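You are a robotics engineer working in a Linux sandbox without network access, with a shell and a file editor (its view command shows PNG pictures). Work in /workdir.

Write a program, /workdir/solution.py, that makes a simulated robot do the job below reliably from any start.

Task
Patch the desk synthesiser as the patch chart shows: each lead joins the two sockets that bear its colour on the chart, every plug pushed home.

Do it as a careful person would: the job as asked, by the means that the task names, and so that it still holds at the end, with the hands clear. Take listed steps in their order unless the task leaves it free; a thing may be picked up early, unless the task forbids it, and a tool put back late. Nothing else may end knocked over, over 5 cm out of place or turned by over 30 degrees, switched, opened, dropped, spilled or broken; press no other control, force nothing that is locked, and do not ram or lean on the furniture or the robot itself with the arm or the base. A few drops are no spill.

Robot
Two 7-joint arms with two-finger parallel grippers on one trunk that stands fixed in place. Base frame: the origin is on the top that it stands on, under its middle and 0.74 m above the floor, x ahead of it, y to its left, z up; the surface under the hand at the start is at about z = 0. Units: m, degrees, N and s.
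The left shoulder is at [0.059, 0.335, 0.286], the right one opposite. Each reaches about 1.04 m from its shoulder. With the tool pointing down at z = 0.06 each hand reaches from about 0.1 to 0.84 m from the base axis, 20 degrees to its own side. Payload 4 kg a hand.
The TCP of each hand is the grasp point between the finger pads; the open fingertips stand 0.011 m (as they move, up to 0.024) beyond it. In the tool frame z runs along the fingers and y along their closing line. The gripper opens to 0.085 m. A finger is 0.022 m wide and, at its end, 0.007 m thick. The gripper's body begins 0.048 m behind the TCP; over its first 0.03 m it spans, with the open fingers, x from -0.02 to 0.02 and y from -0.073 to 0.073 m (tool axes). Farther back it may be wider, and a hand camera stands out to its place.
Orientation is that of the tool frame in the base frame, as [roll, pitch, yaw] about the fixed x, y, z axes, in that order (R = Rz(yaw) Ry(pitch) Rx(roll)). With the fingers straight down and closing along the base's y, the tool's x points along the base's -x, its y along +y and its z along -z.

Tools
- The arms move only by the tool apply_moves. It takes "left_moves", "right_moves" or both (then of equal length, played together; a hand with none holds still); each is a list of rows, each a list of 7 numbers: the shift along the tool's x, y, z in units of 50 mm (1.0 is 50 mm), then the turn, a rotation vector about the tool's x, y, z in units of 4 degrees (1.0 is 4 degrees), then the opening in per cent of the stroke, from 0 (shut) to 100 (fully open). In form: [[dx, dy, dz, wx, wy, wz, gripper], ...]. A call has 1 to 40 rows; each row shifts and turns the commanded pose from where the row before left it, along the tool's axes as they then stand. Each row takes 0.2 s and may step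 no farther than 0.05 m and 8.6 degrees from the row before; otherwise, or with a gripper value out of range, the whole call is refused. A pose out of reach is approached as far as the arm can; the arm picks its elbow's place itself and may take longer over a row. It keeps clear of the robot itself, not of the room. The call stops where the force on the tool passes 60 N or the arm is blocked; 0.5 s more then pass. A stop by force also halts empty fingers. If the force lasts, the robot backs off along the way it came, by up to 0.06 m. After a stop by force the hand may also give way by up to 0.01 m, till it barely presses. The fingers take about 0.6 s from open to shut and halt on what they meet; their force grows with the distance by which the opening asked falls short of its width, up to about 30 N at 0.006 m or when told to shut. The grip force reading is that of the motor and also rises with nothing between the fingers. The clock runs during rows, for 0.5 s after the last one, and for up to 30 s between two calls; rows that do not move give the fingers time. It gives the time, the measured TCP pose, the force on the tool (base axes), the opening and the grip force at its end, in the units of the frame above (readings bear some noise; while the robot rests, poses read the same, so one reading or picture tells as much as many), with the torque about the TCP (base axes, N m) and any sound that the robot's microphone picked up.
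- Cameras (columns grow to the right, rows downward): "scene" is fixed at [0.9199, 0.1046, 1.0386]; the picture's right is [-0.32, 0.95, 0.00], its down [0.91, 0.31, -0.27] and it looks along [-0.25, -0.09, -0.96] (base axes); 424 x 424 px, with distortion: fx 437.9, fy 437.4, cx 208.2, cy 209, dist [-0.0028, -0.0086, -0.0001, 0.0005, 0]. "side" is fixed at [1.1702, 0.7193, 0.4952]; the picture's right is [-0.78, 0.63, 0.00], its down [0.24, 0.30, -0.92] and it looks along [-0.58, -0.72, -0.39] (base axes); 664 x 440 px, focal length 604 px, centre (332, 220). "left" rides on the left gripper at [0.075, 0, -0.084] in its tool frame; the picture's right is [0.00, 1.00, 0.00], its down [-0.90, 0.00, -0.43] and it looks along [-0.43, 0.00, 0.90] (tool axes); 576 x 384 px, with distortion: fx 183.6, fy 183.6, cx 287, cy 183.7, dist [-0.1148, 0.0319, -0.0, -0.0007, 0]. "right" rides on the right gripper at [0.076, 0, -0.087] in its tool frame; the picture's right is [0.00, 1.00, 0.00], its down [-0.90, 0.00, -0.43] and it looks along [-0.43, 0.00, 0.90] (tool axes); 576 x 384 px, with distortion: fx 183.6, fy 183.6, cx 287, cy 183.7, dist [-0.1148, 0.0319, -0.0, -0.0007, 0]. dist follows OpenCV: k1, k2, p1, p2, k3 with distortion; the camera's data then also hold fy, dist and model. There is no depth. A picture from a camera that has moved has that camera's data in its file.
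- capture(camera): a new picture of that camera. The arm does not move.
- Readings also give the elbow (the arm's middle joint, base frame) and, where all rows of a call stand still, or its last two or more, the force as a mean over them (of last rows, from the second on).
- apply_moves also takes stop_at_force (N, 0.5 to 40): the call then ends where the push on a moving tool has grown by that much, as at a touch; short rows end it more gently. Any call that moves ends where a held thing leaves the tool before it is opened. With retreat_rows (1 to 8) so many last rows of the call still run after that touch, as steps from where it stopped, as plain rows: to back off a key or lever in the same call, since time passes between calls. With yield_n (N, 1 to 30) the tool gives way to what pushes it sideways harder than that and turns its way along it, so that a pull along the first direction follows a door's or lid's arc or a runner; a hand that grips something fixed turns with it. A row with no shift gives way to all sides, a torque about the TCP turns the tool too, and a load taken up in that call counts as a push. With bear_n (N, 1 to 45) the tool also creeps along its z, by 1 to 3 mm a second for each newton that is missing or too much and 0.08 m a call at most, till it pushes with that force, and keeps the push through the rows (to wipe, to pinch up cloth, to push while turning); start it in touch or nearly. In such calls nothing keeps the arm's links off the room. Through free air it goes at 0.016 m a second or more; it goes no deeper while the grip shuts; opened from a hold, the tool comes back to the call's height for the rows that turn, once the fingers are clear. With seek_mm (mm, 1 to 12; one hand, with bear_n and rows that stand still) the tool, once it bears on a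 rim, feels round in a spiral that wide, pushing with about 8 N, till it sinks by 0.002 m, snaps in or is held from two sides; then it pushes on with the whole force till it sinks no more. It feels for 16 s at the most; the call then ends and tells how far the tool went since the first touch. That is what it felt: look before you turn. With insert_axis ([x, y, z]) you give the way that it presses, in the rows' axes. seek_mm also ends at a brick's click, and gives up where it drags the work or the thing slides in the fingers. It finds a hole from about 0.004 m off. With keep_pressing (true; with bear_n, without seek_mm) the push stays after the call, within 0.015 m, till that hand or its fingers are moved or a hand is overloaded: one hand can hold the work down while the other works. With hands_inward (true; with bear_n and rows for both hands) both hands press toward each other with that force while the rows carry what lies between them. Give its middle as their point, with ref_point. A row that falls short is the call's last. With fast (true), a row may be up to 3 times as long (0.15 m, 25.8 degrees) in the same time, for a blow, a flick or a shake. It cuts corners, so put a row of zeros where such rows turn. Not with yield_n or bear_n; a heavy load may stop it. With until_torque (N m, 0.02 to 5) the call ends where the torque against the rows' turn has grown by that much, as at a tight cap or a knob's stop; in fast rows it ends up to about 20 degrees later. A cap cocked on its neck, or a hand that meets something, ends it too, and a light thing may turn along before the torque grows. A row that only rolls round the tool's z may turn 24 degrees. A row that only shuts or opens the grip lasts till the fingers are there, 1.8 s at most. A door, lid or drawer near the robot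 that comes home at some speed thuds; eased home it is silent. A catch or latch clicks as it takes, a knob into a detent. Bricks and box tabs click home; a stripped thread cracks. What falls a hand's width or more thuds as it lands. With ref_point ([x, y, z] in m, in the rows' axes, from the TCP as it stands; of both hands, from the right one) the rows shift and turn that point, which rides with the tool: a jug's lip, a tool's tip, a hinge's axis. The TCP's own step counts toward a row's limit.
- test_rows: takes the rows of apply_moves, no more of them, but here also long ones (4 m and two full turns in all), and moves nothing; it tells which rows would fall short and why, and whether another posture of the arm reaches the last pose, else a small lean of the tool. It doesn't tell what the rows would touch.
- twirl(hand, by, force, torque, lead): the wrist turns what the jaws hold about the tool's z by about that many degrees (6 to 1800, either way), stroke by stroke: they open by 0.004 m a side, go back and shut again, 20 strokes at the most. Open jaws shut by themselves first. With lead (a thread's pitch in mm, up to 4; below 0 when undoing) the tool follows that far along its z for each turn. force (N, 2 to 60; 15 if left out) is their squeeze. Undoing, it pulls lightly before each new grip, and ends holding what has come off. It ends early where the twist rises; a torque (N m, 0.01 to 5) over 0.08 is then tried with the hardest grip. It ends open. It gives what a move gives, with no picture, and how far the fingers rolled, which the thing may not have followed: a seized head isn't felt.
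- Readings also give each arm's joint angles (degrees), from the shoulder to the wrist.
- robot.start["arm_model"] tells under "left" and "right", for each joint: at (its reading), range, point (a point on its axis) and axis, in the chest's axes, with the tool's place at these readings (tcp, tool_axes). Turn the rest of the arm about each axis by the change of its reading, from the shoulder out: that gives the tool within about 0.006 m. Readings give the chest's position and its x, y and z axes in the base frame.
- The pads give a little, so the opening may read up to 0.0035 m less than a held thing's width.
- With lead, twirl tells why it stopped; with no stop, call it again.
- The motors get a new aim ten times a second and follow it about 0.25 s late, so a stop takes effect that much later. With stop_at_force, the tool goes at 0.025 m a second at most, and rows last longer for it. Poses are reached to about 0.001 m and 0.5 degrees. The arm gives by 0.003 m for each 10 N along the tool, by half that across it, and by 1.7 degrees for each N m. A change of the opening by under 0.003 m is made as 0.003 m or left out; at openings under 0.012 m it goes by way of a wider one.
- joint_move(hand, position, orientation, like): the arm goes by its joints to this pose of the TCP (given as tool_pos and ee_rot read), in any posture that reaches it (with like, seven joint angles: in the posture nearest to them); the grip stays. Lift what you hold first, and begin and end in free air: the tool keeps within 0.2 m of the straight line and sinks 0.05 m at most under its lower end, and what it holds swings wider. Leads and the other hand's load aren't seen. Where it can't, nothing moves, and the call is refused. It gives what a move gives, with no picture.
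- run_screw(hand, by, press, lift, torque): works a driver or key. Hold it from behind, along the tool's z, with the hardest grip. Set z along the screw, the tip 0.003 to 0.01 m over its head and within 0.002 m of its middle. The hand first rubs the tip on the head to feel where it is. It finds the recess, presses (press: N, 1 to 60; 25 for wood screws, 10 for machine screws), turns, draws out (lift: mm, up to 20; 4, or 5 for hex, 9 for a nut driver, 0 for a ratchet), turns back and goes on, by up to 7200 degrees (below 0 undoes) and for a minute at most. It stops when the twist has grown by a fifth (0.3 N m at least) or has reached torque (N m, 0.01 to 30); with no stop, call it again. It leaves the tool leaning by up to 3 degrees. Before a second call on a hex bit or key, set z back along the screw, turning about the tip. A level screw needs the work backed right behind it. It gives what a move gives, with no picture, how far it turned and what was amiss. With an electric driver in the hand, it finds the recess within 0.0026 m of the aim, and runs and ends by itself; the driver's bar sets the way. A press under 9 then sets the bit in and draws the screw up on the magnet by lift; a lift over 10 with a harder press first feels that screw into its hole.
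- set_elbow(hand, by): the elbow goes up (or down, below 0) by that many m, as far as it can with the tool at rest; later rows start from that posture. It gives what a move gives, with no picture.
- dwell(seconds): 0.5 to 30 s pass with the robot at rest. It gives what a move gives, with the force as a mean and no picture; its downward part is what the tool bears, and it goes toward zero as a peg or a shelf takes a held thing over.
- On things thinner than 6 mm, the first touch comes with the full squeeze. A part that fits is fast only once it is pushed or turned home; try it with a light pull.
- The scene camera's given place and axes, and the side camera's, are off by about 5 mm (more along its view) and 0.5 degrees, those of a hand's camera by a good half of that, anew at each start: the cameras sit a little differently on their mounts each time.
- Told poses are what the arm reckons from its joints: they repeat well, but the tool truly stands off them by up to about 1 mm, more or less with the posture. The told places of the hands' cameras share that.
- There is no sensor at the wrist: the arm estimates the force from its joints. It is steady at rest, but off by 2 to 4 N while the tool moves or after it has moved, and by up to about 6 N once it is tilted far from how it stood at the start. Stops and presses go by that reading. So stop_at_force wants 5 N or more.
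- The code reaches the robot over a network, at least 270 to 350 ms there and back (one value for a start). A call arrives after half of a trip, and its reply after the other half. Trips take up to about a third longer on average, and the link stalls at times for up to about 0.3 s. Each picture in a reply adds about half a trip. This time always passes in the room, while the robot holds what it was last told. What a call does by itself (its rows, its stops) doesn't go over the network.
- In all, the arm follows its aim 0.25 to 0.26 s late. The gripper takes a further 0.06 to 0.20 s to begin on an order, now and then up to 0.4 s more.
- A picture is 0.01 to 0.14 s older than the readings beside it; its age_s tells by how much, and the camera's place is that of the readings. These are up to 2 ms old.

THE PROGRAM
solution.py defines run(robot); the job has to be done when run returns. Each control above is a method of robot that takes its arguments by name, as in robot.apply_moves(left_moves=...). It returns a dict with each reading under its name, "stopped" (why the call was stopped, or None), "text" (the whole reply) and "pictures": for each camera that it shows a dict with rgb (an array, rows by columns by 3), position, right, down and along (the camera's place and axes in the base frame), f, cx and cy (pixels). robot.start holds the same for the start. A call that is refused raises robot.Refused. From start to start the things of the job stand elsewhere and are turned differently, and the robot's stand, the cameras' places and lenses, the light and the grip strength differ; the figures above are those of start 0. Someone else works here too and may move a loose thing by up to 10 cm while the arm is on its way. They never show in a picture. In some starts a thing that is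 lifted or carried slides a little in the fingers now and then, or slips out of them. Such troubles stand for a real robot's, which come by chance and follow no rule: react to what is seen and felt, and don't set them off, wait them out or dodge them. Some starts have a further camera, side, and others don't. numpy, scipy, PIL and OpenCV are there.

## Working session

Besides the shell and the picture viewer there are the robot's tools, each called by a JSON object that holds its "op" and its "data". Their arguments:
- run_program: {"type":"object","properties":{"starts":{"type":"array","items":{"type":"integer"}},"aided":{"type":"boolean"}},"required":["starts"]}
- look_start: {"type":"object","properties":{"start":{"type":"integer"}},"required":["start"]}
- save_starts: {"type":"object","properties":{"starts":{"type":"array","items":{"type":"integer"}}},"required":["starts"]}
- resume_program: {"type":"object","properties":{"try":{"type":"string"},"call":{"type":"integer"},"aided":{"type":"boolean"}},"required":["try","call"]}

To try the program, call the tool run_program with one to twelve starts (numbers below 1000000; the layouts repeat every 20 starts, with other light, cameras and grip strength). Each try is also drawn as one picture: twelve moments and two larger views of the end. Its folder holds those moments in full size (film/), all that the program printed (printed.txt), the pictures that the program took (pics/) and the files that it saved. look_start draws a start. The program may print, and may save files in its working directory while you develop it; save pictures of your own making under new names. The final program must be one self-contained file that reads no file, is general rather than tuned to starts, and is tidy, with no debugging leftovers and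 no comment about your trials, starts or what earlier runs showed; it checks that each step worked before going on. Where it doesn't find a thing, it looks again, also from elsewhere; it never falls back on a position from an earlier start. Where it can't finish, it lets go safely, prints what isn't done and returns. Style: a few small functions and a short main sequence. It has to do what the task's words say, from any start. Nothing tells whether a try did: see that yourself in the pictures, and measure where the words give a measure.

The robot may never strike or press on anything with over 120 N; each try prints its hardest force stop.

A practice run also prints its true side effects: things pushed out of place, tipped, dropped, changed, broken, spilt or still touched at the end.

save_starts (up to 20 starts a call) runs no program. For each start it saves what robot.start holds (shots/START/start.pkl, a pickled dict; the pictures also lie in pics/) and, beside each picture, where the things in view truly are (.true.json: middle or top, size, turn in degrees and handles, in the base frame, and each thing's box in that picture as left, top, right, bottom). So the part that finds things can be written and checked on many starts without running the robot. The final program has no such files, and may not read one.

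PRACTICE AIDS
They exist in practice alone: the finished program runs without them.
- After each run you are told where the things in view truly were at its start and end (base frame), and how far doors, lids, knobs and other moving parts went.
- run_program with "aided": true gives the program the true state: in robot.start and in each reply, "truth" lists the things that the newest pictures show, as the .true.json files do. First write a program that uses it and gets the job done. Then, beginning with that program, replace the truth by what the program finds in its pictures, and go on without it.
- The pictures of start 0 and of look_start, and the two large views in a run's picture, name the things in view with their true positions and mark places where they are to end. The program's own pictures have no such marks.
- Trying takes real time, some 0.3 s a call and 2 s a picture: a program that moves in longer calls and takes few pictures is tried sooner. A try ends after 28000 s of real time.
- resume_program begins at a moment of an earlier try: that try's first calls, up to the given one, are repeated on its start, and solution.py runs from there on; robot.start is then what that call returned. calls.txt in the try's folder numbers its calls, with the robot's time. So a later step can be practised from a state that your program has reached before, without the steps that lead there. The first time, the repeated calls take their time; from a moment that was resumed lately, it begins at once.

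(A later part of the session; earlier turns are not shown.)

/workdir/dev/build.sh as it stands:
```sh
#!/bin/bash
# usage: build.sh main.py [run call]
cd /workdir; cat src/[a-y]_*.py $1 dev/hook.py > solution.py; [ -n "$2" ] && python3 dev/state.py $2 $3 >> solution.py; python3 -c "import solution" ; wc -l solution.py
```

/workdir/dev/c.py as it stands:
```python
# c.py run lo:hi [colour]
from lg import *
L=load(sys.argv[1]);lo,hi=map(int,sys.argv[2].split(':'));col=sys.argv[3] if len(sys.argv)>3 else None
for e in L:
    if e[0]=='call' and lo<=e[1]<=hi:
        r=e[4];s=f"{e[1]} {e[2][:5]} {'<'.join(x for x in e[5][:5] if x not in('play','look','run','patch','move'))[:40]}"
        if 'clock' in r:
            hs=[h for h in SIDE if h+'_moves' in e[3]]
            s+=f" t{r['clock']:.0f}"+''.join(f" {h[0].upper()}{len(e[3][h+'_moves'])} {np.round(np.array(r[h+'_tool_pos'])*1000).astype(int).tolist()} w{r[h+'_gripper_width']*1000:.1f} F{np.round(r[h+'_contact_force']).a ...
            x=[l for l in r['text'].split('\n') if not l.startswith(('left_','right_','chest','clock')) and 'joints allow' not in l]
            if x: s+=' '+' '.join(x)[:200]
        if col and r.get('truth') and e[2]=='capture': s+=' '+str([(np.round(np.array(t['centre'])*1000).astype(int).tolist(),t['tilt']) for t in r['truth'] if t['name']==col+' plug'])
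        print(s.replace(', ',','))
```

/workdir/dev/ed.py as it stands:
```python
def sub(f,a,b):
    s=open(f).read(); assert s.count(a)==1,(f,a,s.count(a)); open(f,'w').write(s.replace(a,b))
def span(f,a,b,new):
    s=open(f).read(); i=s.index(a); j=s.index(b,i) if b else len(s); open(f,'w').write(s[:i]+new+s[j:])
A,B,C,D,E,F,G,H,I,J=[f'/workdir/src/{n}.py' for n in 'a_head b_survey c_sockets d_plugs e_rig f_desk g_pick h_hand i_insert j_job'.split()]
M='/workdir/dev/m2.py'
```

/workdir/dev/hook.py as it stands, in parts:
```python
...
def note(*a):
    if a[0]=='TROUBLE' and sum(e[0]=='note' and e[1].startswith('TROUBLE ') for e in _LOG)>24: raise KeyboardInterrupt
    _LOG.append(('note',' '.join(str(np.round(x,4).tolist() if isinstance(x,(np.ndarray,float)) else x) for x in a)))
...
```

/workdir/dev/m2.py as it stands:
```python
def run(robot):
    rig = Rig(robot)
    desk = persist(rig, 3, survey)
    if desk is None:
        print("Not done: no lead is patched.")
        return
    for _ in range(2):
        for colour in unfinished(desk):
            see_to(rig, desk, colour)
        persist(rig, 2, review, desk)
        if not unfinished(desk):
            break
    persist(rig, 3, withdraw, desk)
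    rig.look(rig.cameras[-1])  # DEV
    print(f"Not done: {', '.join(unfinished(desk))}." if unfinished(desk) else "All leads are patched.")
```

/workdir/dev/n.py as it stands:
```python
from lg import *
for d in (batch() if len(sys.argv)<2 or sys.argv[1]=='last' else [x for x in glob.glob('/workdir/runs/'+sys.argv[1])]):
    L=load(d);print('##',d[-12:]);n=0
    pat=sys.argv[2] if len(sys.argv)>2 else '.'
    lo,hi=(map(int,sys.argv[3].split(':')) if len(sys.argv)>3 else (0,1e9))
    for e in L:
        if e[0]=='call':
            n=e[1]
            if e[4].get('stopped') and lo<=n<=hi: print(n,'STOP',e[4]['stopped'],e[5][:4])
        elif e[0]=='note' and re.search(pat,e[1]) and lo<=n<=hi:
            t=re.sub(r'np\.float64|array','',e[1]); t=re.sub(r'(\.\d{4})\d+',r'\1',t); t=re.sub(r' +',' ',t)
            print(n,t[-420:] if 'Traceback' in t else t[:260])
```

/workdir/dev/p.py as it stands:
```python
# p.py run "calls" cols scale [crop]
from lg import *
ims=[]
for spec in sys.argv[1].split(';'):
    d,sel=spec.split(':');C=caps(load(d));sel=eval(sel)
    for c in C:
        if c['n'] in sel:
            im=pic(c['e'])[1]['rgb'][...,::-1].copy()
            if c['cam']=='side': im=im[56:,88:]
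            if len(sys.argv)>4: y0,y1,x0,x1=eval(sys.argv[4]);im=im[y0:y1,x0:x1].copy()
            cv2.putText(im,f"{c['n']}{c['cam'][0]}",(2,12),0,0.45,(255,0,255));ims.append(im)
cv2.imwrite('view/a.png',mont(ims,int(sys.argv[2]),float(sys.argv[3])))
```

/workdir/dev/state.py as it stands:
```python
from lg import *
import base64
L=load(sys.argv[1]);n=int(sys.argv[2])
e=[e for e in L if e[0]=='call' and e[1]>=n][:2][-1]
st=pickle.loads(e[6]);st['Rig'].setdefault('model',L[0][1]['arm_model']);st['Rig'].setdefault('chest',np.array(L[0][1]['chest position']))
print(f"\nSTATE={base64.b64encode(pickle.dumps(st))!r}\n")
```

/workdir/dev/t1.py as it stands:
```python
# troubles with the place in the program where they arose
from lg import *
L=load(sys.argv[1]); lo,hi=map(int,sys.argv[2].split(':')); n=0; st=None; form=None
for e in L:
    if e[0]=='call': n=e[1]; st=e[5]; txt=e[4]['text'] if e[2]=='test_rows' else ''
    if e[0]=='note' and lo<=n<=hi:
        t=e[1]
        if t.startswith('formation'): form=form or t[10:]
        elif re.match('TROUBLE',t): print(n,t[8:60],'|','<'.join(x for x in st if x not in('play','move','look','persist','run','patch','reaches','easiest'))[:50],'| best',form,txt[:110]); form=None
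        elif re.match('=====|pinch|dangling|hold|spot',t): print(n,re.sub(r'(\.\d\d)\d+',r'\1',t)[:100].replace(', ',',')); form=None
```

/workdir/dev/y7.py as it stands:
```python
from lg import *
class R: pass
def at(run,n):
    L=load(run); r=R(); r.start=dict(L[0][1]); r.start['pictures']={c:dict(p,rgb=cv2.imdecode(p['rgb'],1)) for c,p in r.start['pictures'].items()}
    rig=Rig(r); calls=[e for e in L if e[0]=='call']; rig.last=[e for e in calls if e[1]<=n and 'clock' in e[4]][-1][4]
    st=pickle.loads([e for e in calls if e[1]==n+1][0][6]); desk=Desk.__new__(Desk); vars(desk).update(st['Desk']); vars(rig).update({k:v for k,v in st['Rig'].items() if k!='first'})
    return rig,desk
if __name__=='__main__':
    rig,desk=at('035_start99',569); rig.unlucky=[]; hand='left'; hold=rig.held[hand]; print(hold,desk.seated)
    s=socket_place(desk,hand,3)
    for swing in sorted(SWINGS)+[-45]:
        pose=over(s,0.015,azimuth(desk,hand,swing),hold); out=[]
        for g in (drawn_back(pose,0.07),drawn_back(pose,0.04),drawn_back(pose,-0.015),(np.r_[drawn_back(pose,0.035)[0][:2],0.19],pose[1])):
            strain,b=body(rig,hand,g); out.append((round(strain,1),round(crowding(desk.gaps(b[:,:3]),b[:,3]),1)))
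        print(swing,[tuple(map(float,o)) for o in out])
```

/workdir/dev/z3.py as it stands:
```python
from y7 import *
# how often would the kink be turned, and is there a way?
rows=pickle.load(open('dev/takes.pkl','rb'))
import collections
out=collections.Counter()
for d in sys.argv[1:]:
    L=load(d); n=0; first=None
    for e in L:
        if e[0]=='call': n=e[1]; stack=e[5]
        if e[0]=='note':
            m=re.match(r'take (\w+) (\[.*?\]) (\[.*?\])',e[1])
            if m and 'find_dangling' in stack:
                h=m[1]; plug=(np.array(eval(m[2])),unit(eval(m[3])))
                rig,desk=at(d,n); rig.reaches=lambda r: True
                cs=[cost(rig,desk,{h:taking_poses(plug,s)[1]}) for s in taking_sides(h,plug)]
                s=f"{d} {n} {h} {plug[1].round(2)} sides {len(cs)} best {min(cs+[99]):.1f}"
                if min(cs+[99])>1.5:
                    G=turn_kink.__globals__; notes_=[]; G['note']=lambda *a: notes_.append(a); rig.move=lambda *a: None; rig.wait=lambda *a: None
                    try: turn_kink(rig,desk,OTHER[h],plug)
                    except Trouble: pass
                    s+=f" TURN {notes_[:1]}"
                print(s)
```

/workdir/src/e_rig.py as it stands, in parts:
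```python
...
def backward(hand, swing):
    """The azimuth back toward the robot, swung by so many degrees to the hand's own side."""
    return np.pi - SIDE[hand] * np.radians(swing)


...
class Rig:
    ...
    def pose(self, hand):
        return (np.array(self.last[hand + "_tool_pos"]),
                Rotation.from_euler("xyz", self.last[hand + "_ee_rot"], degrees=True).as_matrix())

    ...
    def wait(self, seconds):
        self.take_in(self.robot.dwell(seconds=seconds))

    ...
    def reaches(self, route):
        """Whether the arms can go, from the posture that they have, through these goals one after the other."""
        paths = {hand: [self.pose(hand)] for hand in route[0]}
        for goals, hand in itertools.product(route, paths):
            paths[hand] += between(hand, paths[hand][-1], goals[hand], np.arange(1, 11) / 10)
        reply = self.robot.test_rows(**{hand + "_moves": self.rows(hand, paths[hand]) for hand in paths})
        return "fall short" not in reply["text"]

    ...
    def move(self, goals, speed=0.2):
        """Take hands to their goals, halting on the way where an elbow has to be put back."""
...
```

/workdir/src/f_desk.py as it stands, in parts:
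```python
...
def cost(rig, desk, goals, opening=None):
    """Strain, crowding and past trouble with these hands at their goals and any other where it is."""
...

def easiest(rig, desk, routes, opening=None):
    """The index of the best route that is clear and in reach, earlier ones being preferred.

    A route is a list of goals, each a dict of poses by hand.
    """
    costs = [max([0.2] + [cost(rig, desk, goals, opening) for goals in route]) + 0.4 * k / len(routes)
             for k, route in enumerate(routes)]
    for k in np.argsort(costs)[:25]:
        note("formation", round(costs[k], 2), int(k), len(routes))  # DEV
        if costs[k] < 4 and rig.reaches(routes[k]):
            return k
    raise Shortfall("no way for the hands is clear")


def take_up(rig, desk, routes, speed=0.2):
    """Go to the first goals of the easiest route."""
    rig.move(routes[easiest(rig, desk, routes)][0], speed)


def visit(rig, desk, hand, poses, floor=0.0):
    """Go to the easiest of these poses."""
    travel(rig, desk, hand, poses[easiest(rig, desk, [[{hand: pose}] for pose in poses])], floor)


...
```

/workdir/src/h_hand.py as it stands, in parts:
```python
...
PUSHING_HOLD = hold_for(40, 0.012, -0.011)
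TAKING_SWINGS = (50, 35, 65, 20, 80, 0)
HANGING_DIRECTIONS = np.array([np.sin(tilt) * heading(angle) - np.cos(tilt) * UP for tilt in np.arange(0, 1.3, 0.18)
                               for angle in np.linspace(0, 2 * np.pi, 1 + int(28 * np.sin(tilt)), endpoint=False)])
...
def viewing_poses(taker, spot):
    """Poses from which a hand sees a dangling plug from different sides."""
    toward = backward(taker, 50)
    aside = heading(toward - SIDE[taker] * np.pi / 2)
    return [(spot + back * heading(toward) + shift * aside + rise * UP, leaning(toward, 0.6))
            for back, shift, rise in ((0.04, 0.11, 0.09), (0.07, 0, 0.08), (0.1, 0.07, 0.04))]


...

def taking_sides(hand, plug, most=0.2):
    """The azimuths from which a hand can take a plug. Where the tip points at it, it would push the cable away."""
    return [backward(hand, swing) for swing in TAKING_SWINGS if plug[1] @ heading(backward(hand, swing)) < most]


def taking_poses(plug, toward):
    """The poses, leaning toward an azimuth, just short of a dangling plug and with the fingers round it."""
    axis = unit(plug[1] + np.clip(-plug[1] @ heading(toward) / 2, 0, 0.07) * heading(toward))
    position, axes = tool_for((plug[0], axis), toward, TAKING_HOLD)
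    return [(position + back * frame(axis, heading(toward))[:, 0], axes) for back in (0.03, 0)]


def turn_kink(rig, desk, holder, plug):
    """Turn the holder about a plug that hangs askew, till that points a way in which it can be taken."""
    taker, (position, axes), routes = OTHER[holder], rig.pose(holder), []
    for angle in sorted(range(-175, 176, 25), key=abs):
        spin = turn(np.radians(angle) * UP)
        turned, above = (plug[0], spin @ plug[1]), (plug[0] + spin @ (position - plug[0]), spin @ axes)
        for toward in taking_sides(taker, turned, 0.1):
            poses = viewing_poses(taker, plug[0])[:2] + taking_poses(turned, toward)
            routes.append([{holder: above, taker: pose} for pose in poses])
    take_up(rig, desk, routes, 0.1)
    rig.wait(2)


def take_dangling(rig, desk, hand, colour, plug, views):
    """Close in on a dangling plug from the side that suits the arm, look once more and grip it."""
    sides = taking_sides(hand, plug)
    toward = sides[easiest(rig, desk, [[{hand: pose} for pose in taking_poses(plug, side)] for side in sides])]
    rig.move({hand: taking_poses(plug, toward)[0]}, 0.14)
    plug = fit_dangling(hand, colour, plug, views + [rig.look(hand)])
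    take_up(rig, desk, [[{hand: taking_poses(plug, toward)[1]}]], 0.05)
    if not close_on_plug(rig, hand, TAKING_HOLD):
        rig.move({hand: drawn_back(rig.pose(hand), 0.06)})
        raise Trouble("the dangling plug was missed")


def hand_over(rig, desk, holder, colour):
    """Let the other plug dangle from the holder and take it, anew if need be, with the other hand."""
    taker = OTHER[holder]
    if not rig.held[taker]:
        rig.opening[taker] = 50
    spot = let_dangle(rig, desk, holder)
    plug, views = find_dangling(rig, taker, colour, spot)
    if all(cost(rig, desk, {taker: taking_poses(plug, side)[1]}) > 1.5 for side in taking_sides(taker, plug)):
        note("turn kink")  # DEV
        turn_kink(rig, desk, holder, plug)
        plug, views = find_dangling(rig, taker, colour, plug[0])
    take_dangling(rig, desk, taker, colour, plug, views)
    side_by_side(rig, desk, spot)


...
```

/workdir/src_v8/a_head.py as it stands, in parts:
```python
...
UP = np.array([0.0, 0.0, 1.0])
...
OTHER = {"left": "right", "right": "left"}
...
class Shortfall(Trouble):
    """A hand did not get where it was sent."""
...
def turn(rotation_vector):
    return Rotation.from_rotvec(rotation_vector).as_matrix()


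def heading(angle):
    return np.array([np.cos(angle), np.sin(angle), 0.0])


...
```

```bash
cd /workdir && grep -n "easiest(" src/*.py | cut -c1-170; python3 - <<'EOF'
import sys; sys.path.insert(0,'dev')
from ed import *
span(F,'def easiest(','def take_up(','''def easiest(rig, desk, routes, dislikes=0):
    """The index of the best route that is clear and in reach, earlier ones being preferred.

    A route is a list of goals, each a dict of poses by hand.
    """
    costs = np.add(dislikes, [max([0.2] + [cost(rig, desk, goals) for goals in route]) + 0.4 * k / len(routes)
                              for k, route in enumerate(routes)])
    for k in np.argsort(costs)[:25]:
        note("formation", round(costs[k], 2), int(k), len(routes))  # DEV
        if costs[k] < 4 and rig.reaches(routes[k]):
            return k
    raise Shortfall("no way for the hands is clear")


''')
span(F,'def take_up(','def visit(','''def take_up(rig, desk, routes, speed=0.2, dislikes=0):
    """Go to the first goals of the easiest route."""
    rig.move(routes[easiest(rig, desk, routes, dislikes)][0], speed)


''')
span(H,'def taking_sides(','def taking_poses(','''def taking_sides(hand):
    return [backward(hand, swing) for swing in (50, 35, 65, 20, 80, 0, 100, -20)]


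def pushing(plug, toward):
    """A penalty for taking a plug whose tip points at the hand: the hand would push its cable away."""
    return (max(plug[1] @ heading(toward) - 0.15, 0) / 0.12) ** 2


''')
sub(H,'TAKING_SWINGS = (50, 35, 65, 20, 80, 0)\n','')
span(H,'''    taker, (position, axes), routes = OTHER[holder], rig.pose(holder), []''','''    rig.wait(2)''','''    taker, (position, axes), routes, dislikes = OTHER[holder], rig.pose(holder), [], []
    for angle, toward in itertools.product(sorted(range(-175, 176, 25), key=abs), taking_sides(taker)):
        spin = turn(np.radians(angle) * UP)
        turned, above = (plug[0], spin @ plug[1]), (plug[0] + spin @ (position - plug[0]), spin @ axes)
        poses = viewing_poses(taker, plug[0])[:2] + taking_poses(turned, toward)
        routes.append([{holder: above, taker: pose} for pose in poses])
        dislikes.append(pushing(turned, toward))
    take_up(rig, desk, routes, 0.1, dislikes)
''')
sub(H,'''    sides = taking_sides(hand, plug)
    toward = sides[easiest(rig, desk, [[{hand: pose} for pose in taking_poses(plug, side)] for side in sides])]
''','''    sides = taking_sides(hand)
    toward = sides[easiest(rig, desk, [[{hand: pose} for pose in taking_poses(plug, side)] for side in sides],
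                           [pushing(plug, side) for side in sides])]
''')
sub(H,'''    if all(cost(rig, desk, {taker: taking_poses(plug, side)[1]}) > 1.5 for side in taking_sides(taker, plug)):
''','''    if all(cost(rig, desk, {taker: taking_poses(plug, side)[1]}) + pushing(plug, side) > 1.2
           for side in taking_sides(taker)):
''')
sub('dev/z3.py','taking_poses(plug,s)[1]}) for s in taking_sides(h,plug)]','taking_poses(plug,s)[1]})+pushing(plug,s) for s in taking_sides(h)]')
sub('dev/z3.py','>1.5','>1.2')
sub('dev/z3.py','''                print(s)''','''                if min(cs)>0.15: print(s,np.round(cs,1),[round(cost(rig,desk,{h:p}),1) for p in viewing_poses(h,plug[0])[:2]], round(cost(rig,desk,{OTHER[h]:rig.pose(OTHER[h])}),1))''')
EOF
python3 dev/z3.py 038_start275 038_start295 038_start101 035_start81 035_start99 037_start255 | sed 's/np.float64//g' | cut -c1-230
```

```text
src/f_desk.py:78:def easiest(rig, desk, routes, opening=None):
src/f_desk.py:94:    rig.move(routes[easiest(rig, desk, routes)][0], speed)
src/f_desk.py:99:    travel(rig, desk, hand, poses[easiest(rig, desk, [[{hand: pose}] for pose in poses])], floor)
src/h_hand.py:157:    toward = sides[easiest(rig, desk, [[{hand: pose} for pose in taking_poses(plug, side)] for side in sides])]
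src/i_insert.py:81:    goals = routes[easiest(rig, desk, routes)][0]
src/j_job.py:67:    high, low = routes[easiest(rig, desk, routes)]
038_start275 454 right [-0.08 -0.29 -0.95] sides 8 best 2.3 TURN [('formation', (2.29), 2, 120)] [ 6.2 13.3  2.3 20.2  4.8 40.8  8.6 27.4] [(0.5), (0.0)] 0.0
038_start275 734 left [-0.32  0.09 -0.94] sides 8 best 1.2 [  1.2   2.    1.5  23.7   3.8  89.2   7.7 164.4] [(0.3), (0.0)] 0.0
038_start275 758 left [-0.4   0.21 -0.89] sides 8 best 1.9 TURN [('formation', (1.77), 101, 120)] [  4.9  21.7   3.  117.7   1.9 212.1   4.5 123.6] [(0.0), (0.6)] 0.0
038_start275 803 left [-0.36  0.15 -0.92] sides 8 best 2.4 TURN [('formation', (0.92), 16, 120)] [  2.7  10.1   2.4  69.8   3.9 158.4   7.3 151.4] [(0.2), (0.0)] 0.1
038_start275 846 left [-0.38  0.12 -0.92] sides 8 best 0.6 [  2.4   5.9   1.   48.    0.6 140.9   4.8 124.3] [(0.0), (0.6)] 0.6
038_start275 1015 left [-0.16 -0.02 -0.99] sides 8 best 3.0 TURN [('formation', (2.77), 59, 120)] [ 3.   3.1  3.   3.   3.   3.1  5.2 48.2] [(0.0), (1.5)] 1.9
038_start295 314 right [-0.17 -0.43 -0.89] sides 8 best 9.8 TURN [('formation', (3.53), 57, 120)] [69.9 74.8 10.4 88.3  9.8 41.9 12.  10.7] [(0.5), (0.0)] 0.0
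038_start295 327 right [-0.21 -0.44 -0.87] sides 8 best 1.6 TURN [('formation', (1.31), 23, 120)] [85.3 77.9 14.7 68.3 10.7 15.  12.5  1.6] [(0.5), (1.2)] 0.7
038_start295 390 right [-0.6   0.17 -0.78] sides 8 best 3.2 TURN [('formation', (2.73), 9, 120)] [  3.2   5.    4.6   9.    6.4  36.1   9.2 240.6] [(0.9), (1.3)] 0.1
038_start295 420 right [-0.64 -0.16 -0.75] sides 8 best 8.1 TURN [('formation', (4.09), 25, 120)] [ 12.5  17.    9.4 120.8   8.1 278.8  12.2  84.9] [(1.0), (1.3)] 0.1
038_start295 479 right [-0.62  0.3  -0.73] sides 8 best 3.2 TURN [('formation', (3.78), 9, 120)] [  3.2   3.6   5.4   7.7   6.8  15.3   9.4 117.1] [(1.0), (0.1)] 0.5
038_start295 550 right [-0.47  0.51 -0.72] sides 8 best 0.6 [ 3.5  0.6  6.4  1.   9.1  7.3 12.1 15.2] [(1.1), (0.2)] 0.0
038_start295 584 left [ 0.12 -0.36 -0.93] sides 8 best 0.2 [ 2.   2.8  1.4  1.5  1.3  0.2 20.  12.5] [(0.0), (1.3)] 0.0
035_start99 216 right [-0.01 -0.25 -0.97] sides 8 best 0.2 [0.2 0.2 0.5 1.  1.8 4.5 5.8 6. ] [(0.0), (0.0)] 0.2
037_start255 275 left [ 0.28  0.59 -0.75] sides 8 best 0.6 [ 1.2  0.6  5.   1.2 17.4  2.3 92.4  5.7] [(0.3), (0.0)] 0.0
037_start255 492 left [-0.41  0.13 -0.9 ] sides 8 best 2.8 TURN [('formation', (1.13), 16, 120)] [  3.3   8.2   2.8 106.3   4.  250.    7.2 186.4] [(0.2), (0.0)] 0.0
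037_start255 773 right [-0.39  0.14 -0.91] sides 8 best 0.4 [  0.4   0.5   3.4   2.    6.9  23.6  10.3 149. ] [(0.4), (0.0)] 0.0
037_start255 858 left [ 0.47 -0.75 -0.47] sides 8 best 0.5 [121.9 112.2 126.3  19.1  65.6   5.5   0.5   4.6] [(0.0), (0.0)] 0.4
037_start255 910 right [-0.39  0.69 -0.61] sides 8 best 0.4 [30.6 40.8 25.8  0.4 23.2  4.1 21.6 14.4] [(0.3), (0.0)] 1.4
037_start255 1025 left [-0.56  0.44 -0.7 ] sides 8 best 7.9 TURN [('formation', (3.08), 86, 120)] [ 26.3 179.8  18.2 345.4  13.5 176.9   7.9  39.1] [(0.2), (0.0)] 0.0
037_start255 1060 left [-0.55  0.6  -0.58] sides 8 best 13.9 TURN [('formation', (4.64), 102, 120)] [ 83.4 274.3  28.7 216.3  23.2 100.3  13.9  27.3] [(0.2), (0.0)] 0.0
037_start255 1095 left [-0.28  0.8  -0.53] sides 8 best 6.7 TURN [('formation', (1.59), 42, 120)] [121.5  27.4 360.5  14.3 116.    7.2  37.1   6.7] [(0.2), (0.6)] 3.2
037_start255 1123 left [-0.3   0.65 -0.7 ] sides 8 best 18.8 TURN [('formation', (4.23), 65, 120)] [320.2 232.1 104.2 180.   23.2 111.7  18.8  63.9] [(0.4), (0.0)] 0.0
037_start255 1163 left [ 0.58  0.37 -0.72] sides 8 best 0.8 [ 1.1  2.1  0.8  3.6  1.2 29.3 15.7 39.1] [(0.4), (0.0)] 0.1
037_start255 1333 left [-0.44  0.16 -0.88] sides 8 best 3.7 TURN [('formation', (1.66), 16, 120)] [  4.7  10.2   3.7  78.9   4.1 199.6   6.8 152.4] [(0.1), (0.0)] 0.0
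037_start255 1424 left [-0.43  0.03 -0.9 ] sides 8 best 1.7 TURN [('formation', (0.58), 16, 120)] [  1.7   3.3   1.8  20.4   4.2 138.    7.7 213.5] [(0.1), (0.0)] 0.0
037_start255 1514 left [-0.47  0.09 -0.88] sides 8 best 2.8 TURN [('formation', (0.87), 16, 120)] [  3.6   5.7   2.8  47.2   4.1 222.1   7.3 234.2] [(0.2), (0.0)] 0.0
037_start255 1552 left [-0.33  0.29 -0.9 ] sides 8 best 5.3 TURN [('formation', (2.94), 32, 120)] [10.4 53.2  5.3 63.9  5.4 91.2  6.6 46.9] [(0.0), (0.0)] 0.0
037_start255 1694 left [-0.37 -0.39 -0.84] sides 8 best 0.2 [ 0.4  0.2  5.2  0.3 12.1  3.2 15.3 16.2] [(0.1), (0.0)] 0.1
037_start255 1729 right [-0.46  0.45 -0.77] sides 8 best 0.6 [ 5.8  0.6  8.8  1.1 11.8  6.5 15.  16.5] [(0.3), (0.0)] 0.0
037_start255 1918 left [-0.65 -0.05 -0.76] sides 8 best 3.5 TURN [('formation', (0.39), 35, 120)] [  4.9   8.9   3.5  21.3   5.1 172.2   7.3 170.7] [(0.2), (0.0)] 1.4Traceback (most recent call last):
  File "/workdir/dev/z3.py", line 14, in <module>
    rig,desk=at(d,n); rig.reaches=lambda r: True
             ~~^^^^^
  File "/workdir/dev/y7.py", line 6, in at
    st=pickle.loads([e for e in calls if e[1]==n+1][0][6]); desk=Desk.__new__(Desk); vars(desk).update(st['Desk']); vars(rig).update({k:v for k,v in st['Rig'].items() if k!='first'})
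                    ~~~~~~~~~~~~~~~~~~~~~~~~~~~~~~~^^^
IndexError: list index out of range
```

```bash
cd /workdir && cp -r src src_v9 && dev/build.sh dev/m2.py
```

```text
1728 solution.py
```

{"op": "run_program", "data": {"starts": [315,335,102,139]}}

```text
start 315: the program ran to its end; ended at 1798 s after 944 calls; force stops 0; side effects: none; picture: runs/039_start315/film.png
truly, at the start (base frame, m): red patch lead middle [0.124, -0.19, 0.002]; red plug middle [0.215, -0.185, 0.005], turned 115.0 degrees; red plug middle [0.202, -0.142, 0.005], turned 108.0 degrees; yellow patch lead middle [0.753, 0.055, 0.002]; yellow plug middle [0.689, -0.011, 0.005], turned 130.0 degrees; yellow plug middle [0.666, 0.027, 0.005], turned 126.0 degrees; blue patch lead middle [0.217, -0.269, 0.002]; blue plug middle [0.296, -0.224, 0.005], turned -51.0 degrees; blue plug middle [0.265, -0.192, 0.005], turned 137.0 degrees; green patch lead middle [0.569, 0.256, 0.002]; green plug middle [0.55, 0.167, 0.005], turned 156.0 degrees; green plug middle [0.51, 0.186, 0.005], turned -110.0 degrees; orange patch lead middle [0.252, -0.365, 0.002]; orange plug middle [0.327, -0.314, 0.005], turned 142.0 degrees; orange plug middle [0.295, -0.285, 0.005], turned 140.0 degrees; purple patch lead middle [0.678, 0.173, 0.002]
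truly, at the end (base frame, m): red patch lead middle [0.449, -0.199, 0.13]; red plug middle [0.441, -0.152, 0.063], turned -127.0 degrees; red plug middle [0.401, -0.189, 0.063], turned -22.0 degrees; yellow patch lead middle [0.411, -0.13, 0.099]; yellow plug middle [0.373, -0.159, 0.063], turned -114.0 degrees; yellow plug middle [0.426, -0.054, 0.063], turned -63.0 degrees; blue patch lead middle [0.445, -0.067, 0.147]; blue plug middle [0.413, -0.121, 0.063], turned 53.0 degrees; blue plug middle [0.466, -0.017, 0.063], turned 170.0 degrees; green patch lead middle [0.481, -0.037, 0.144]; green plug middle [0.507, 0.02, 0.063], turned 117.0 degrees; green plug middle [0.454, -0.084, 0.063], turned -23.0 degrees; orange patch lead middle [0.503, -0.08, 0.147]; orange plug middle [0.481, -0.115, 0.063], turned 63.0 degrees; orange plug middle [0.494, -0.047, 0.063], turned 169.0 degrees; purple patch lead middle [0.561, -0.052, 0.088]
patch: the plug slipped in the left hand
patch: the plug slipped in the left hand
All leads are patched.

start 335: the program ran to its end; ended at 2074 s after 801 calls; force stops 0; side effects: none; picture: runs/039_start335/film.png
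truly, at the start (base frame, m): red patch lead middle [0.124, -0.19, 0.002]; red plug middle [0.215, -0.185, 0.005], turned 115.0 degrees; red plug middle [0.202, -0.142, 0.005], turned 108.0 degrees; yellow patch lead middle [0.753, 0.055, 0.002]; yellow plug middle [0.689, -0.011, 0.005], turned 130.0 degrees; yellow plug middle [0.666, 0.027, 0.005], turned 126.0 degrees; blue patch lead middle [0.217, -0.269, 0.002]; blue plug middle [0.296, -0.224, 0.005], turned -51.0 degrees; blue plug middle [0.265, -0.192, 0.005], turned 137.0 degrees; green patch lead middle [0.569, 0.256, 0.002]; green plug middle [0.55, 0.167, 0.005], turned 156.0 degrees; green plug middle [0.51, 0.186, 0.005], turned -110.0 degrees; orange patch lead middle [0.252, -0.365, 0.002]; orange plug middle [0.327, -0.314, 0.005], turned 142.0 degrees; orange plug middle [0.295, -0.285, 0.005], turned 140.0 degrees; purple patch lead middle [0.678, 0.173, 0.002]
truly, at the end (base frame, m): red patch lead middle [0.228, -0.237, 0.018]; red plug middle [0.236, -0.223, 0.01], turned -3.0 degrees; red plug middle [0.257, -0.35, 0.005], turned 144.0 degrees; yellow patch lead middle [0.753, 0.055, 0.002]; yellow plug middle [0.689, -0.011, 0.005], turned 130.0 degrees; yellow plug middle [0.666, 0.027, 0.005], turned 126.0 degrees; blue patch lead middle [0.217, -0.269, 0.002]; blue plug middle [0.296, -0.224, 0.005], turned -46.0 degrees; blue plug middle [0.265, -0.192, 0.005], turned -46.0 degrees; green patch lead middle [0.569, 0.256, 0.002]; green plug middle [0.55, 0.167, 0.005], turned 156.0 degrees; green plug middle [0.51, 0.186, 0.005], turned -110.0 degrees; orange patch lead middle [0.253, -0.366, 0.002]; orange plug middle [0.327, -0.314, 0.005], turned -42.0 degrees; orange plug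 middle [0.295, -0.285, 0.005], turned 141.0 degrees; purple patch lead middle [0.56, -0.052, 0.088]
patch: the plug slipped in the left hand
patch: the plug slipped in the left hand
patch: the plug sits badly in the left hand
patch: the dangling plug was missed
patch: the dangling plug was missed
patch: the dangling plug was missed
patch: something holds the hand back
set_aside: something holds the hand back
set_aside: something holds the hand back
set_aside: something holds the hand back
withdraw: something holds the hand back
withdraw: something holds the hand back
withdraw: something holds the hand back
patch: something holds the hand back
patch: something holds the hand back
patch: something holds the hand back
patch: something holds the hand back
patch: something holds the hand back
patch: something holds the hand back
patch: something holds the hand back
withdraw: something holds the hand back
withdraw: something holds the hand back
withdraw: something holds the hand back
patch: something holds the hand back
patch: something holds the hand back
patch: something holds the hand back
                                      ^^^^^^^^^^^^^^^^^^^^^^^
KeyboardInterrupt

start 102: the program ran to its end; ended at 1424 s after 725 calls; force stops 0; side effects: none; picture: runs/039_start102/film.png
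truly, at the start (base frame, m): red patch lead middle [0.482, -0.243, 0.002]; red plug middle [0.49, -0.152, 0.005], turned -163.0 degrees; red plug middle [0.446, -0.159, 0.005], turned -170.0 degrees; yellow patch lead middle [0.679, 0.243, 0.002]; yellow plug middle [0.708, 0.156, 0.005], turned -167.0 degrees; yellow plug middle [0.664, 0.152, 0.005], turned -172.0 degrees; blue patch lead middle [0.568, -0.224, 0.002]; blue plug middle [0.581, -0.134, 0.005], turned 1.0 degrees; blue plug middle [0.537, -0.139, 0.005], turned -171.0 degrees; green patch lead middle [0.463, 0.377, 0.002]; green plug middle [0.479, 0.287, 0.005], turned 179.0 degrees; green plug middle [0.435, 0.29, 0.005], turned -101.0 degrees; orange patch lead middle [0.652, -0.243, 0.002]; orange plug middle [0.698, -0.164, 0.005], turned 167.0 degrees; orange plug middle [0.656, -0.152, 0.005], turned 165.0 degrees; purple patch lead middle [0.531, 0.379, 0.002]
truly, at the end (base frame, m): red patch lead middle [0.61, 0.0, 0.147]; red plug middle [0.599, -0.038, 0.063], turned 42.0 degrees; red plug middle [0.597, 0.018, 0.063], turned 134.0 degrees; yellow patch lead middle [0.546, 0.015, 0.145]; yellow plug middle [0.512, 0.069, 0.063], turned -179.0 degrees; yellow plug middle [0.558, -0.039, 0.063], turned 10.0 degrees; blue patch lead middle [0.565, 0.076, 0.133]; blue plug middle [0.51, 0.124, 0.063], turned -81.0 degrees; blue plug middle [0.555, 0.016, 0.063], turned 30.0 degrees; green patch lead middle [0.55, 0.132, 0.14]; green plug middle [0.508, 0.179, 0.063], turned -171.0 degrees; green plug middle [0.553, 0.071, 0.063], turned 33.0 degrees; orange patch lead middle [0.585, 0.116, 0.145]; orange plug middle [0.594, 0.072, 0.063], turned 41.0 degrees; orange plug middle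 [0.551, 0.126, 0.063], turned -162.0 degrees; purple patch lead middle [0.576, 0.155, 0.148]
All leads are patched.

start 139: the program ran to its end; ended at 1600 s after 796 calls; force stops 0; side effects: none; picture: runs/039_start139/film.png
truly, at the start (base frame, m): red patch lead middle [0.387, -0.286, 0.002]; red plug middle [0.433, -0.208, 0.005], turned 172.0 degrees; red plug middle [0.391, -0.195, 0.005], turned 165.0 degrees; yellow patch lead middle [0.632, 0.232, 0.002]; yellow plug middle [0.651, 0.143, 0.005], turned -174.0 degrees; yellow plug middle [0.607, 0.144, 0.005], turned -178.0 degrees; blue patch lead middle [0.533, -0.286, 0.002]; blue plug middle [0.525, -0.195, 0.005], turned 14.0 degrees; blue plug middle [0.483, -0.21, 0.005], turned -157.0 degrees; green patch lead middle [0.434, 0.336, 0.002]; green plug middle [0.43, 0.245, 0.005], turned 166.0 degrees; green plug middle [0.388, 0.258, 0.005], turned -100.0 degrees; orange patch lead middle [0.654, -0.22, 0.002]; orange plug middle [0.641, -0.13, 0.005], turned -154.0 degrees; orange plug middle [0.6, -0.147, 0.005], turned -156.0 degrees; purple patch lead middle [0.587, 0.332, 0.002]
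truly, at the end (base frame, m): red patch lead middle [0.565, -0.072, 0.093]; red plug middle [0.525, -0.044, 0.063], turned -112.0 degrees; red plug middle [0.525, -0.099, 0.063], turned 165.0 degrees; yellow patch lead middle [0.476, -0.043, 0.144]; yellow plug middle [0.443, 0.011, 0.063], turned -164.0 degrees; yellow plug middle [0.484, -0.099, 0.063], turned -29.0 degrees; blue patch lead middle [0.476, 0.018, 0.142]; blue plug middle [0.484, -0.044, 0.063], turned 17.0 degrees; blue plug middle [0.443, 0.066, 0.063], turned -150.0 degrees; green patch lead middle [0.472, 0.065, 0.145]; green plug middle [0.443, 0.121, 0.063], turned -175.0 degrees; green plug middle [0.484, 0.011, 0.063], turned 7.0 degrees; orange patch lead middle [0.545, 0.056, 0.121]; orange plug middle [0.484, 0.066, 0.063], turned -78.0 degrees; orange plug middle [0.525, 0.011, 0.063], turned 31.0 degrees; purple patch lead middle [0.541, 0.124, 0.112]
patch: the plug slipped in the left hand
All leads are patched.
```

```bash
cd /workdir; python3 dev/t1.py 039_start335 190:520 | cut -c1-150; python3 dev/t1.py 039_start315 0:2000 | grep -v hold | cut -c1-150; python3 dev/n.py 039_start335 'snag|turn kink' 0:520 | cut -c1-150
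```

```text
192 ===== red 341.1
221 pinch red left [0.21,-0.18,0.00] [0.96,0.27,-0.00] [19] -90 0 0.00
227 spot left 0.73 (8,0)
238 dangling 0.90 [-0.01,-0.00,-0.00] [-0.17,0.0,-0.98]
249 spot right 1.12 (5,0)
266 dangling 0.77 [-0.00,0.02,-0.00] [0.17,0.0,-0.98]
283 patch the plug slipped in the left hand 525.0 | glide<take_up<inspect | best 0.31 2 8 
285 spot right 1.2 (3,0)
297 dangling 0.75 [-0.01,0.00,-0.01] [0.17,0.0,-0.98]
311 patch the plug slipped in the left hand 587.2 | glide<take_up<side_by_side | best 0.35 3 8 
313 spot right 1.2 (3,0)
329 dangling 0.77 [-0.01,0.00,-0.00] [0.28,-0.20,-0.93]
352 hold right 0.3 [5,2] [-13.6,43.7,44.0] [-13.3,48.9,48.2]
356 hold right -4.7 [11,10] [-13.3,48.9,48.2] [-11.4,43.7,50.4]
360 hold left 0.8 [5,4] [-13.6,43.7,44.0] [-4.1,43.0,52.9]
364 hold left -0.7 [8,1] [-4.1,43.0,52.9] [-6.1,43.7,49.6]
364 patch the plug sits badly in the left hand 697.5 | measure_hold<inspect<see_to | best None 
364 spot right 1.2 (3,0)
387 dangling 0.72 [0.07,0.04,-0.02] [-0.05,-0.95,-0.30]
398 patch the dangling plug was missed 764.7 | glide<take_dangling<hand_over<take_both | best 2.13 6 8 
401 spot right 1.20 (5,0)
415 dangling 0.73 [-0.04,0.01,-0.04] [-0.16,-0.86,-0.47]
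424 patch the dangling plug was missed 831.4 | glide<take_dangling<hand_over<take_both | best 1.4 7 8 
429 spot right 1.20 (5,1)
443 dangling 0.75 [-0.04,0.01,-0.03] [0.27,-0.83,-0.47]
452 patch the dangling plug was missed 900.1 | trim<glide<take_dangling<hand_over<take_both | best 1.44 7 8 
455 spot right 1.29 (5,3)
473 patch something holds the hand back 973.5 | feel_to<lift_clear<park<let_dangle<hand_over<take_ | best None 
490 set_aside something holds the hand back 1030.3 | feel_to<lift_clear<park<set_aside<see_to | best None 
507 set_aside something holds the hand back 1087.0 | feel_to<lift_clear<park<set_aside<see_to | best None 
61 ===== purple 104.5
69 pinch purple left [0.59,0.13,0.00] [-0.76,-0.64,0.00] [21] 90 0 -0.00
75 spot left 0.73 (8,2)
84 dangling 0.93 [0.00,-0.01,-0.00] [-0.08,-0.15,-0.98]
93 spot right 1.19 (5,0)
112 dangling 0.88 [0.0,0.00,-0.02] [0.08,0.15,-0.98]
187 ===== red 325.5
218 pinch red left [0.21,-0.18,0.00] [0.95,0.29,-0.00] [24] -90 0 0.00
224 spot left 0.73 (8,0)
234 dangling 0.93 [-0.01,-0.00,-0.00] [-0.08,0.15,-0.98]
244 spot right 1.11 (5,0)
261 dangling 0.89 [-0.01,0.01,-0.00] [0.08,-0.15,-0.98]
339 ===== orange 612.0
365 pinch orange left [0.29,-0.28,0.00] [0.67,0.74,-0.00] [24] -90 0 0.00
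371 spot left 0.73 (8,0)
381 dangling 0.88 [0.00,0.0,-0.01] [0.08,0.15,-0.98]
390 spot right 1.11 (5,0)
398 patch the plug slipped in the left hand 737.4 | glide<take_up<drop_plug<let_dangle<hand_over | best 0.2 0 20 
400 spot right 1.19 (5,1)
410 dangling 0.72 [-0.02,0.00,0.00] [0.08,-0.15,-0.98]
489 ===== green 902.0
506 pinch green left [0.55,0.16,0.00] [-0.42,-0.90,-0.00] [24] 40 0 0.00
512 spot left 0.74 (9,0)
523 dangling 0.95 [-0.00,0.03,-0.00] [-0.08,0.15,-0.98]
603 ===== blue 1121.7
635 pinch blue left [0.26,-0.19,0.00] [0.71,0.69,-0.00] [23] -90 0 0.00
641 spot left 0.73 (8,0)
651 dangling 0.97 [0.01,-0.00,-0.00] [0.08,0.15,-0.98]
661 spot right 1.11 (5,0)
669 patch the plug slipped in the left hand 1256.4 | glide<take_up<drop_plug<let_dangle<hand_over | best 0.2 0 20 
671 spot right 1.19 (5,1)
682 dangling 0.96 [-0.02,0.00,0.01] [0.0,0.0,-1.0]
765 ===== yellow 1433.1
782 pinch yellow left [0.66,0.02,0.00] [-0.84,-0.53,0.00] [14] 90 0 -0.00
788 spot left 0.73 (8,2)
799 dangling 0.92 [0.00,-0.00,-0.01] [-0.08,-0.15,-0.98]
809 spot right 1.19 (5,0)
825 dangling 0.95 [0.0,0.00,-0.02] [0.08,0.15,-0.98]
## 039_start335
283 STOP stopped in row 4 (left hand): the held thing left the tool; the commanded pose is now the measured one ['play', 'glide', 'move', 'take_up']
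311 STOP stopped in row 4 (left hand): the held thing left the tool; the commanded pose is now the measured one ['play', 'glide', 'move', 'take_up']
459 snag left False [-3.7, -1.1, 0.8] [0.1443, -0.1731, 0.2621]
460 snag left False [-3.6, -1.1, 0.8] [0.1443, -0.1731, 0.2621]
462 snag left False [-3.7, -1.1, 0.9] [0.1443, -0.1731, 0.2621]
464 snag left False [-3.7, -1.1, 0.9] [0.1443, -0.1731, 0.2621]
466 snag left False [-3.7, -1.1, 0.8] [0.1443, -0.1731, 0.2621]
468 snag left False [-3.7, -1.1, 0.8] [0.1443, -0.1731, 0.2621]
470 snag left False [-3.7, -1.1, 0.8] [0.1443, -0.1731, 0.2621]
472 snag left False [-3.7, -1.1, 0.8] [0.1443, -0.1731, 0.2621]
476 snag left False [-3.8, -1.1, 0.9] [0.1443, -0.1731, 0.2621]
477 snag left False [-3.7, -1.1, 0.8] [0.1443, -0.1731, 0.2621]
479 snag left False [-3.6, -1.2, 0.9] [0.1443, -0.1731, 0.2621]
481 snag left False [-3.7, -1.1, 0.9] [0.1443, -0.1731, 0.2621]
483 snag left False [-3.7, -1.1, 0.9] [0.1443, -0.1731, 0.2621]
485 snag left False [-3.7, -1.2, 0.9] [0.1443, -0.1731, 0.2621]
487 snag left False [-3.7, -1.2, 0.9] [0.1443, -0.1731, 0.2621]
489 snag left False [-3.6, -1.2, 0.9] [0.1443, -0.1731, 0.2621]
493 snag left False [-3.7, -1.2, 0.9] [0.1443, -0.1731, 0.2621]
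494 snag left False [-3.6, -1.3, 0.9] [0.1443, -0.1731, 0.2621]
496 snag left False [-3.7, -1.2, 0.9] [0.1443, -0.1731, 0.2621]
498 snag left False [-3.6, -1.3, 0.9] [0.1443, -0.1731, 0.2621]
500 snag left False [-3.6, -1.2, 0.9] [0.1443, -0.1731, 0.2621]
502 snag left False [-3.7, -1.2, 0.9] [0.1443, -0.1731, 0.2621]
504 snag left False [-3.7, -1.2, 0.9] [0.1443, -0.1731, 0.2621]
506 snag left False [-3.7, -1.2, 0.9] [0.1443, -0.1731, 0.2621]
510 snag left False [-3.6, -1.2, 0.8] [0.1443, -0.1731, 0.2621]
511 snag left False [-3.7, -1.2, 0.8] [0.1443, -0.1731, 0.2621]
513 snag left False [-3.6, -1.2, 0.8] [0.1443, -0.1731, 0.2621]
515 snag left False [-3.6, -1.1, 0.8] [0.1443, -0.1731, 0.2621]
517 snag left False [-3.7, -1.1, 0.8] [0.1443, -0.1731, 0.2621]
519 snag left False [-3.7, -1.1, 0.8] [0.1443, -0.1731, 0.2621]
```

```bash
cd /workdir && python3 dev/c.py 039_start335 445:464 none q | cut -c1-420; echo; python3 dev/c.py 039_start335 268:284 none | cut -c1-260;  python3 dev/c.py 039_start315 390:400 none | cut -c1-260; python3 dev/p.py "039_start335:list(range(260,272))+list(range(290,302))+list(range(322,334))+list(range(380,398))" 4 0.8
```

```text
445 apply glide<take_dangling<hand_over t891 L23 [194,-220,133] w42.9 F[-4,-1,1] q[74,63,-51,102,103,98,-28]
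446 captu take_dangling<hand_over<take_both
447 test_ reaches<easiest<take_up<take_dangling<ha
448 apply glide<take_up<take_dangling t894 L5 [224,-207,132] w42.9 F[-3,-2,1] q[72,62,-48,108,107,98,-35]
449 apply grip<close_on_plug<take_dangling<hand_ov t896 L1 [224,-208,132] w0.0 F[-3,-2,1] q[72,62,-48,108,107,98,-35]
450 apply grip<close_on_plug<take_dangling<hand_ov t897 L1 [224,-208,132] w42.4 F[-3,-2,1] q[72,62,-48,108,107,98,-35]
451 apply glide<take_dangling<hand_over t899 L4 [175,-186,159] w42.4 F[-2,-3,0] q[79,57,-47,109,98,99,-38]
452 set_e trim<glide<take_dangling<hand_over t900
453 apply grip<let_go<back_off<persist t901 L1 [174,-186,159] w42.4 F[-4,-3,1] q[75,62,-56,109,102,107,-36]
454 apply feel_to<let_go<back_off<persist<see_to t906 L20 [146,-174,175] w42.4 F[-3,-2,0] q[79,59,-55,109,97,107,-38]
455 apply feel_to<lift_clear<let_go<back_off<persi t911 L20 [145,-173,249] w42.4 F[-4,-2,-1] q[77,50,-59,107,92,107,-29]
456 apply feel_to<lift_clear<travel<park<let_dangl t917 L20 [144,-173,262] w42.4 F[-4,-1,1] q[74,54,-68,106,96,115,-27]
457 apply glide<travel<park t918 L4 [144,-173,262] w42.4 F[-4,-1,1] q[74,54,-68,106,96,115,-27]
458 apply glide<travel<park t920 L10 [144,-173,262] w42.4 F[-4,-1,1] q[74,54,-68,106,96,115,-27] left hand out of reach,approached as far as the arm can: row 1 (row 1: the arm would meet the robot's body; short by 0.007 m and 1.0 degrees)
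459 apply feel_to<lift_clear<park<let_dangle<hand_ t924 L20 [144,-173,262] w42.4 F[-4,-1,1] q[74,54,-68,106,96,115,-27]
460 apply feel_to<lift_clear<park<let_dangle<hand_ t929 L20 [144,-173,262] w42.4 F[-4,-1,1] q[74,54,-68,106,96,115,-27]
461 apply feel_to<lift_clear<park<let_dangle<hand_ t934 L20 [144,-173,262] w42.4 F[-4,-1,1] q[74,54,-68,106,96,115,-27]
462 apply feel_to<lift_clear<park<let_dangle<hand_ t939 L20 [144,-173,262] w42.4 F[-4,-1,1] q[74,54,-68,106,96,115,-27]
463 apply feel_to<lift_clear<park<let_dangle<hand_ t944 L20 [144,-173,262] w42.4 F[-4,-1,1] q[74,54,-68,106,96,115,-27]
464 apply feel_to<lift_clear<park<let_dangle<hand_ t949 L20 [144,-173,262] w42.4 F[-4,-1,1] q[74,54,-68,106,96,115,-27]

268 apply glide<take_dangling<hand_over t504 L7 [260,-169,176] w43.2 F[-2,-2,1]
269 captu take_dangling<hand_over<take_both
270 test_ reaches<easiest<take_up<take_dangling<ha
271 apply glide<take_up<take_dangling t507 L5 [275,-196,176] w43.2 F[-3,-1,-1]
272 apply grip<close_on_plug<take_dangling<hand_ov t508 L1 [275,-196,175] w9.6 F[-2,-2,-1]
273 test_ reaches<easiest<take_up<side_by_side<han
274 apply glide<take_up<side_by_side t511 L8 [330,-172,255] w9.6 F[-2,-1,0] R8 [321,-292,289] w9.6 F[1,1,-1]
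275 set_e trim<glide<take_up<side_by_side t513
276 apply glide<take_up<side_by_side t515 L4 [342,-168,270] w9.6 F[-2,0,0] R4 [342,-298,270] w9.6 F[0,0,1]
277 test_ reaches<easiest<take_up<side_by_side
278 apply glide<take_up<side_by_side t517 L6 [408,-90,269] w9.6 F[-4,-2,0] R6 [408,-221,270] w9.6 F[2,0,-1]
279 test_ reaches<easiest<take_up<inspect
280 apply glide<take_up<inspect t520 L4 [416,-93,265] w9.6 F[-2,-1,0] R4 [400,-212,262] w9.6 F[2,-1,0]
281 apply glide<take_up<inspect t521 L4 [425,-96,260] w9.6 F[-3,-1,0] R4 [393,-202,253] w9.6 F[2,0,1]
282 set_e trim<glide<take_up<inspect t523
283 apply glide<take_up<inspect t525 L4 [437,-101,252] w0.0 F[-2,-2,-1] R4 [382,-189,242] w9.6 F[4,-2,-1] heard: thud stopped in row 4 (left hand): the held thing left the tool; the commanded pose is now the measured one
284 apply grip<let_go<back_off<persist t526 L1 [437,-102,252] w26.0 F[-2,-2,-1]
390 apply glide<take_up<side_by_side t724 L8 [590,215,270] w9.6 F[-1,2,-1] R8 [590,86,270] w9.2 F[0,0,0]
391 test_ reaches<easiest<take_up<side_by_side<let
392 apply glide<take_up<side_by_side t726 L4 [590,215,270] w9.6 F[-1,2,-1] R4 [590,86,270] w9.2 F[0,0,0]
393 test_ reaches<easiest<take_up<side_by_side<let
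394 apply glide<take_up<side_by_side t729 L12 [467,23,270] w9.6 F[0,0,-2] R12 [465,-106,271] w9.2 F[2,1,0]
395 set_e trim<glide<take_up<side_by_side t731
396 apply glide<take_up<side_by_side t734 L12 [342,-169,269] w9.6 F[1,0,0] R12 [342,-299,269] w9.2 F[1,1,1]
397 test_ reaches<easiest<take_up<drop_plug<let_da
398 apply glide<take_up<drop_plug t737 L10 [305,-195,211] w0.0 F[0,1,-1] R10 [218,-257,383] w9.2 F[1,-1,-1] stopped in row 10 (left hand): the held thing left the tool; the commanded pose is now the measured one
399 apply grip<let_go<back_off<persist t739 L1 [305,-195,211] w26.0 F[0,0,0]
400 apply feel_to<let_go<back_off<persist<see_to t744 L20 [313,-173,238] w26.0 F[0,0,-2]
```

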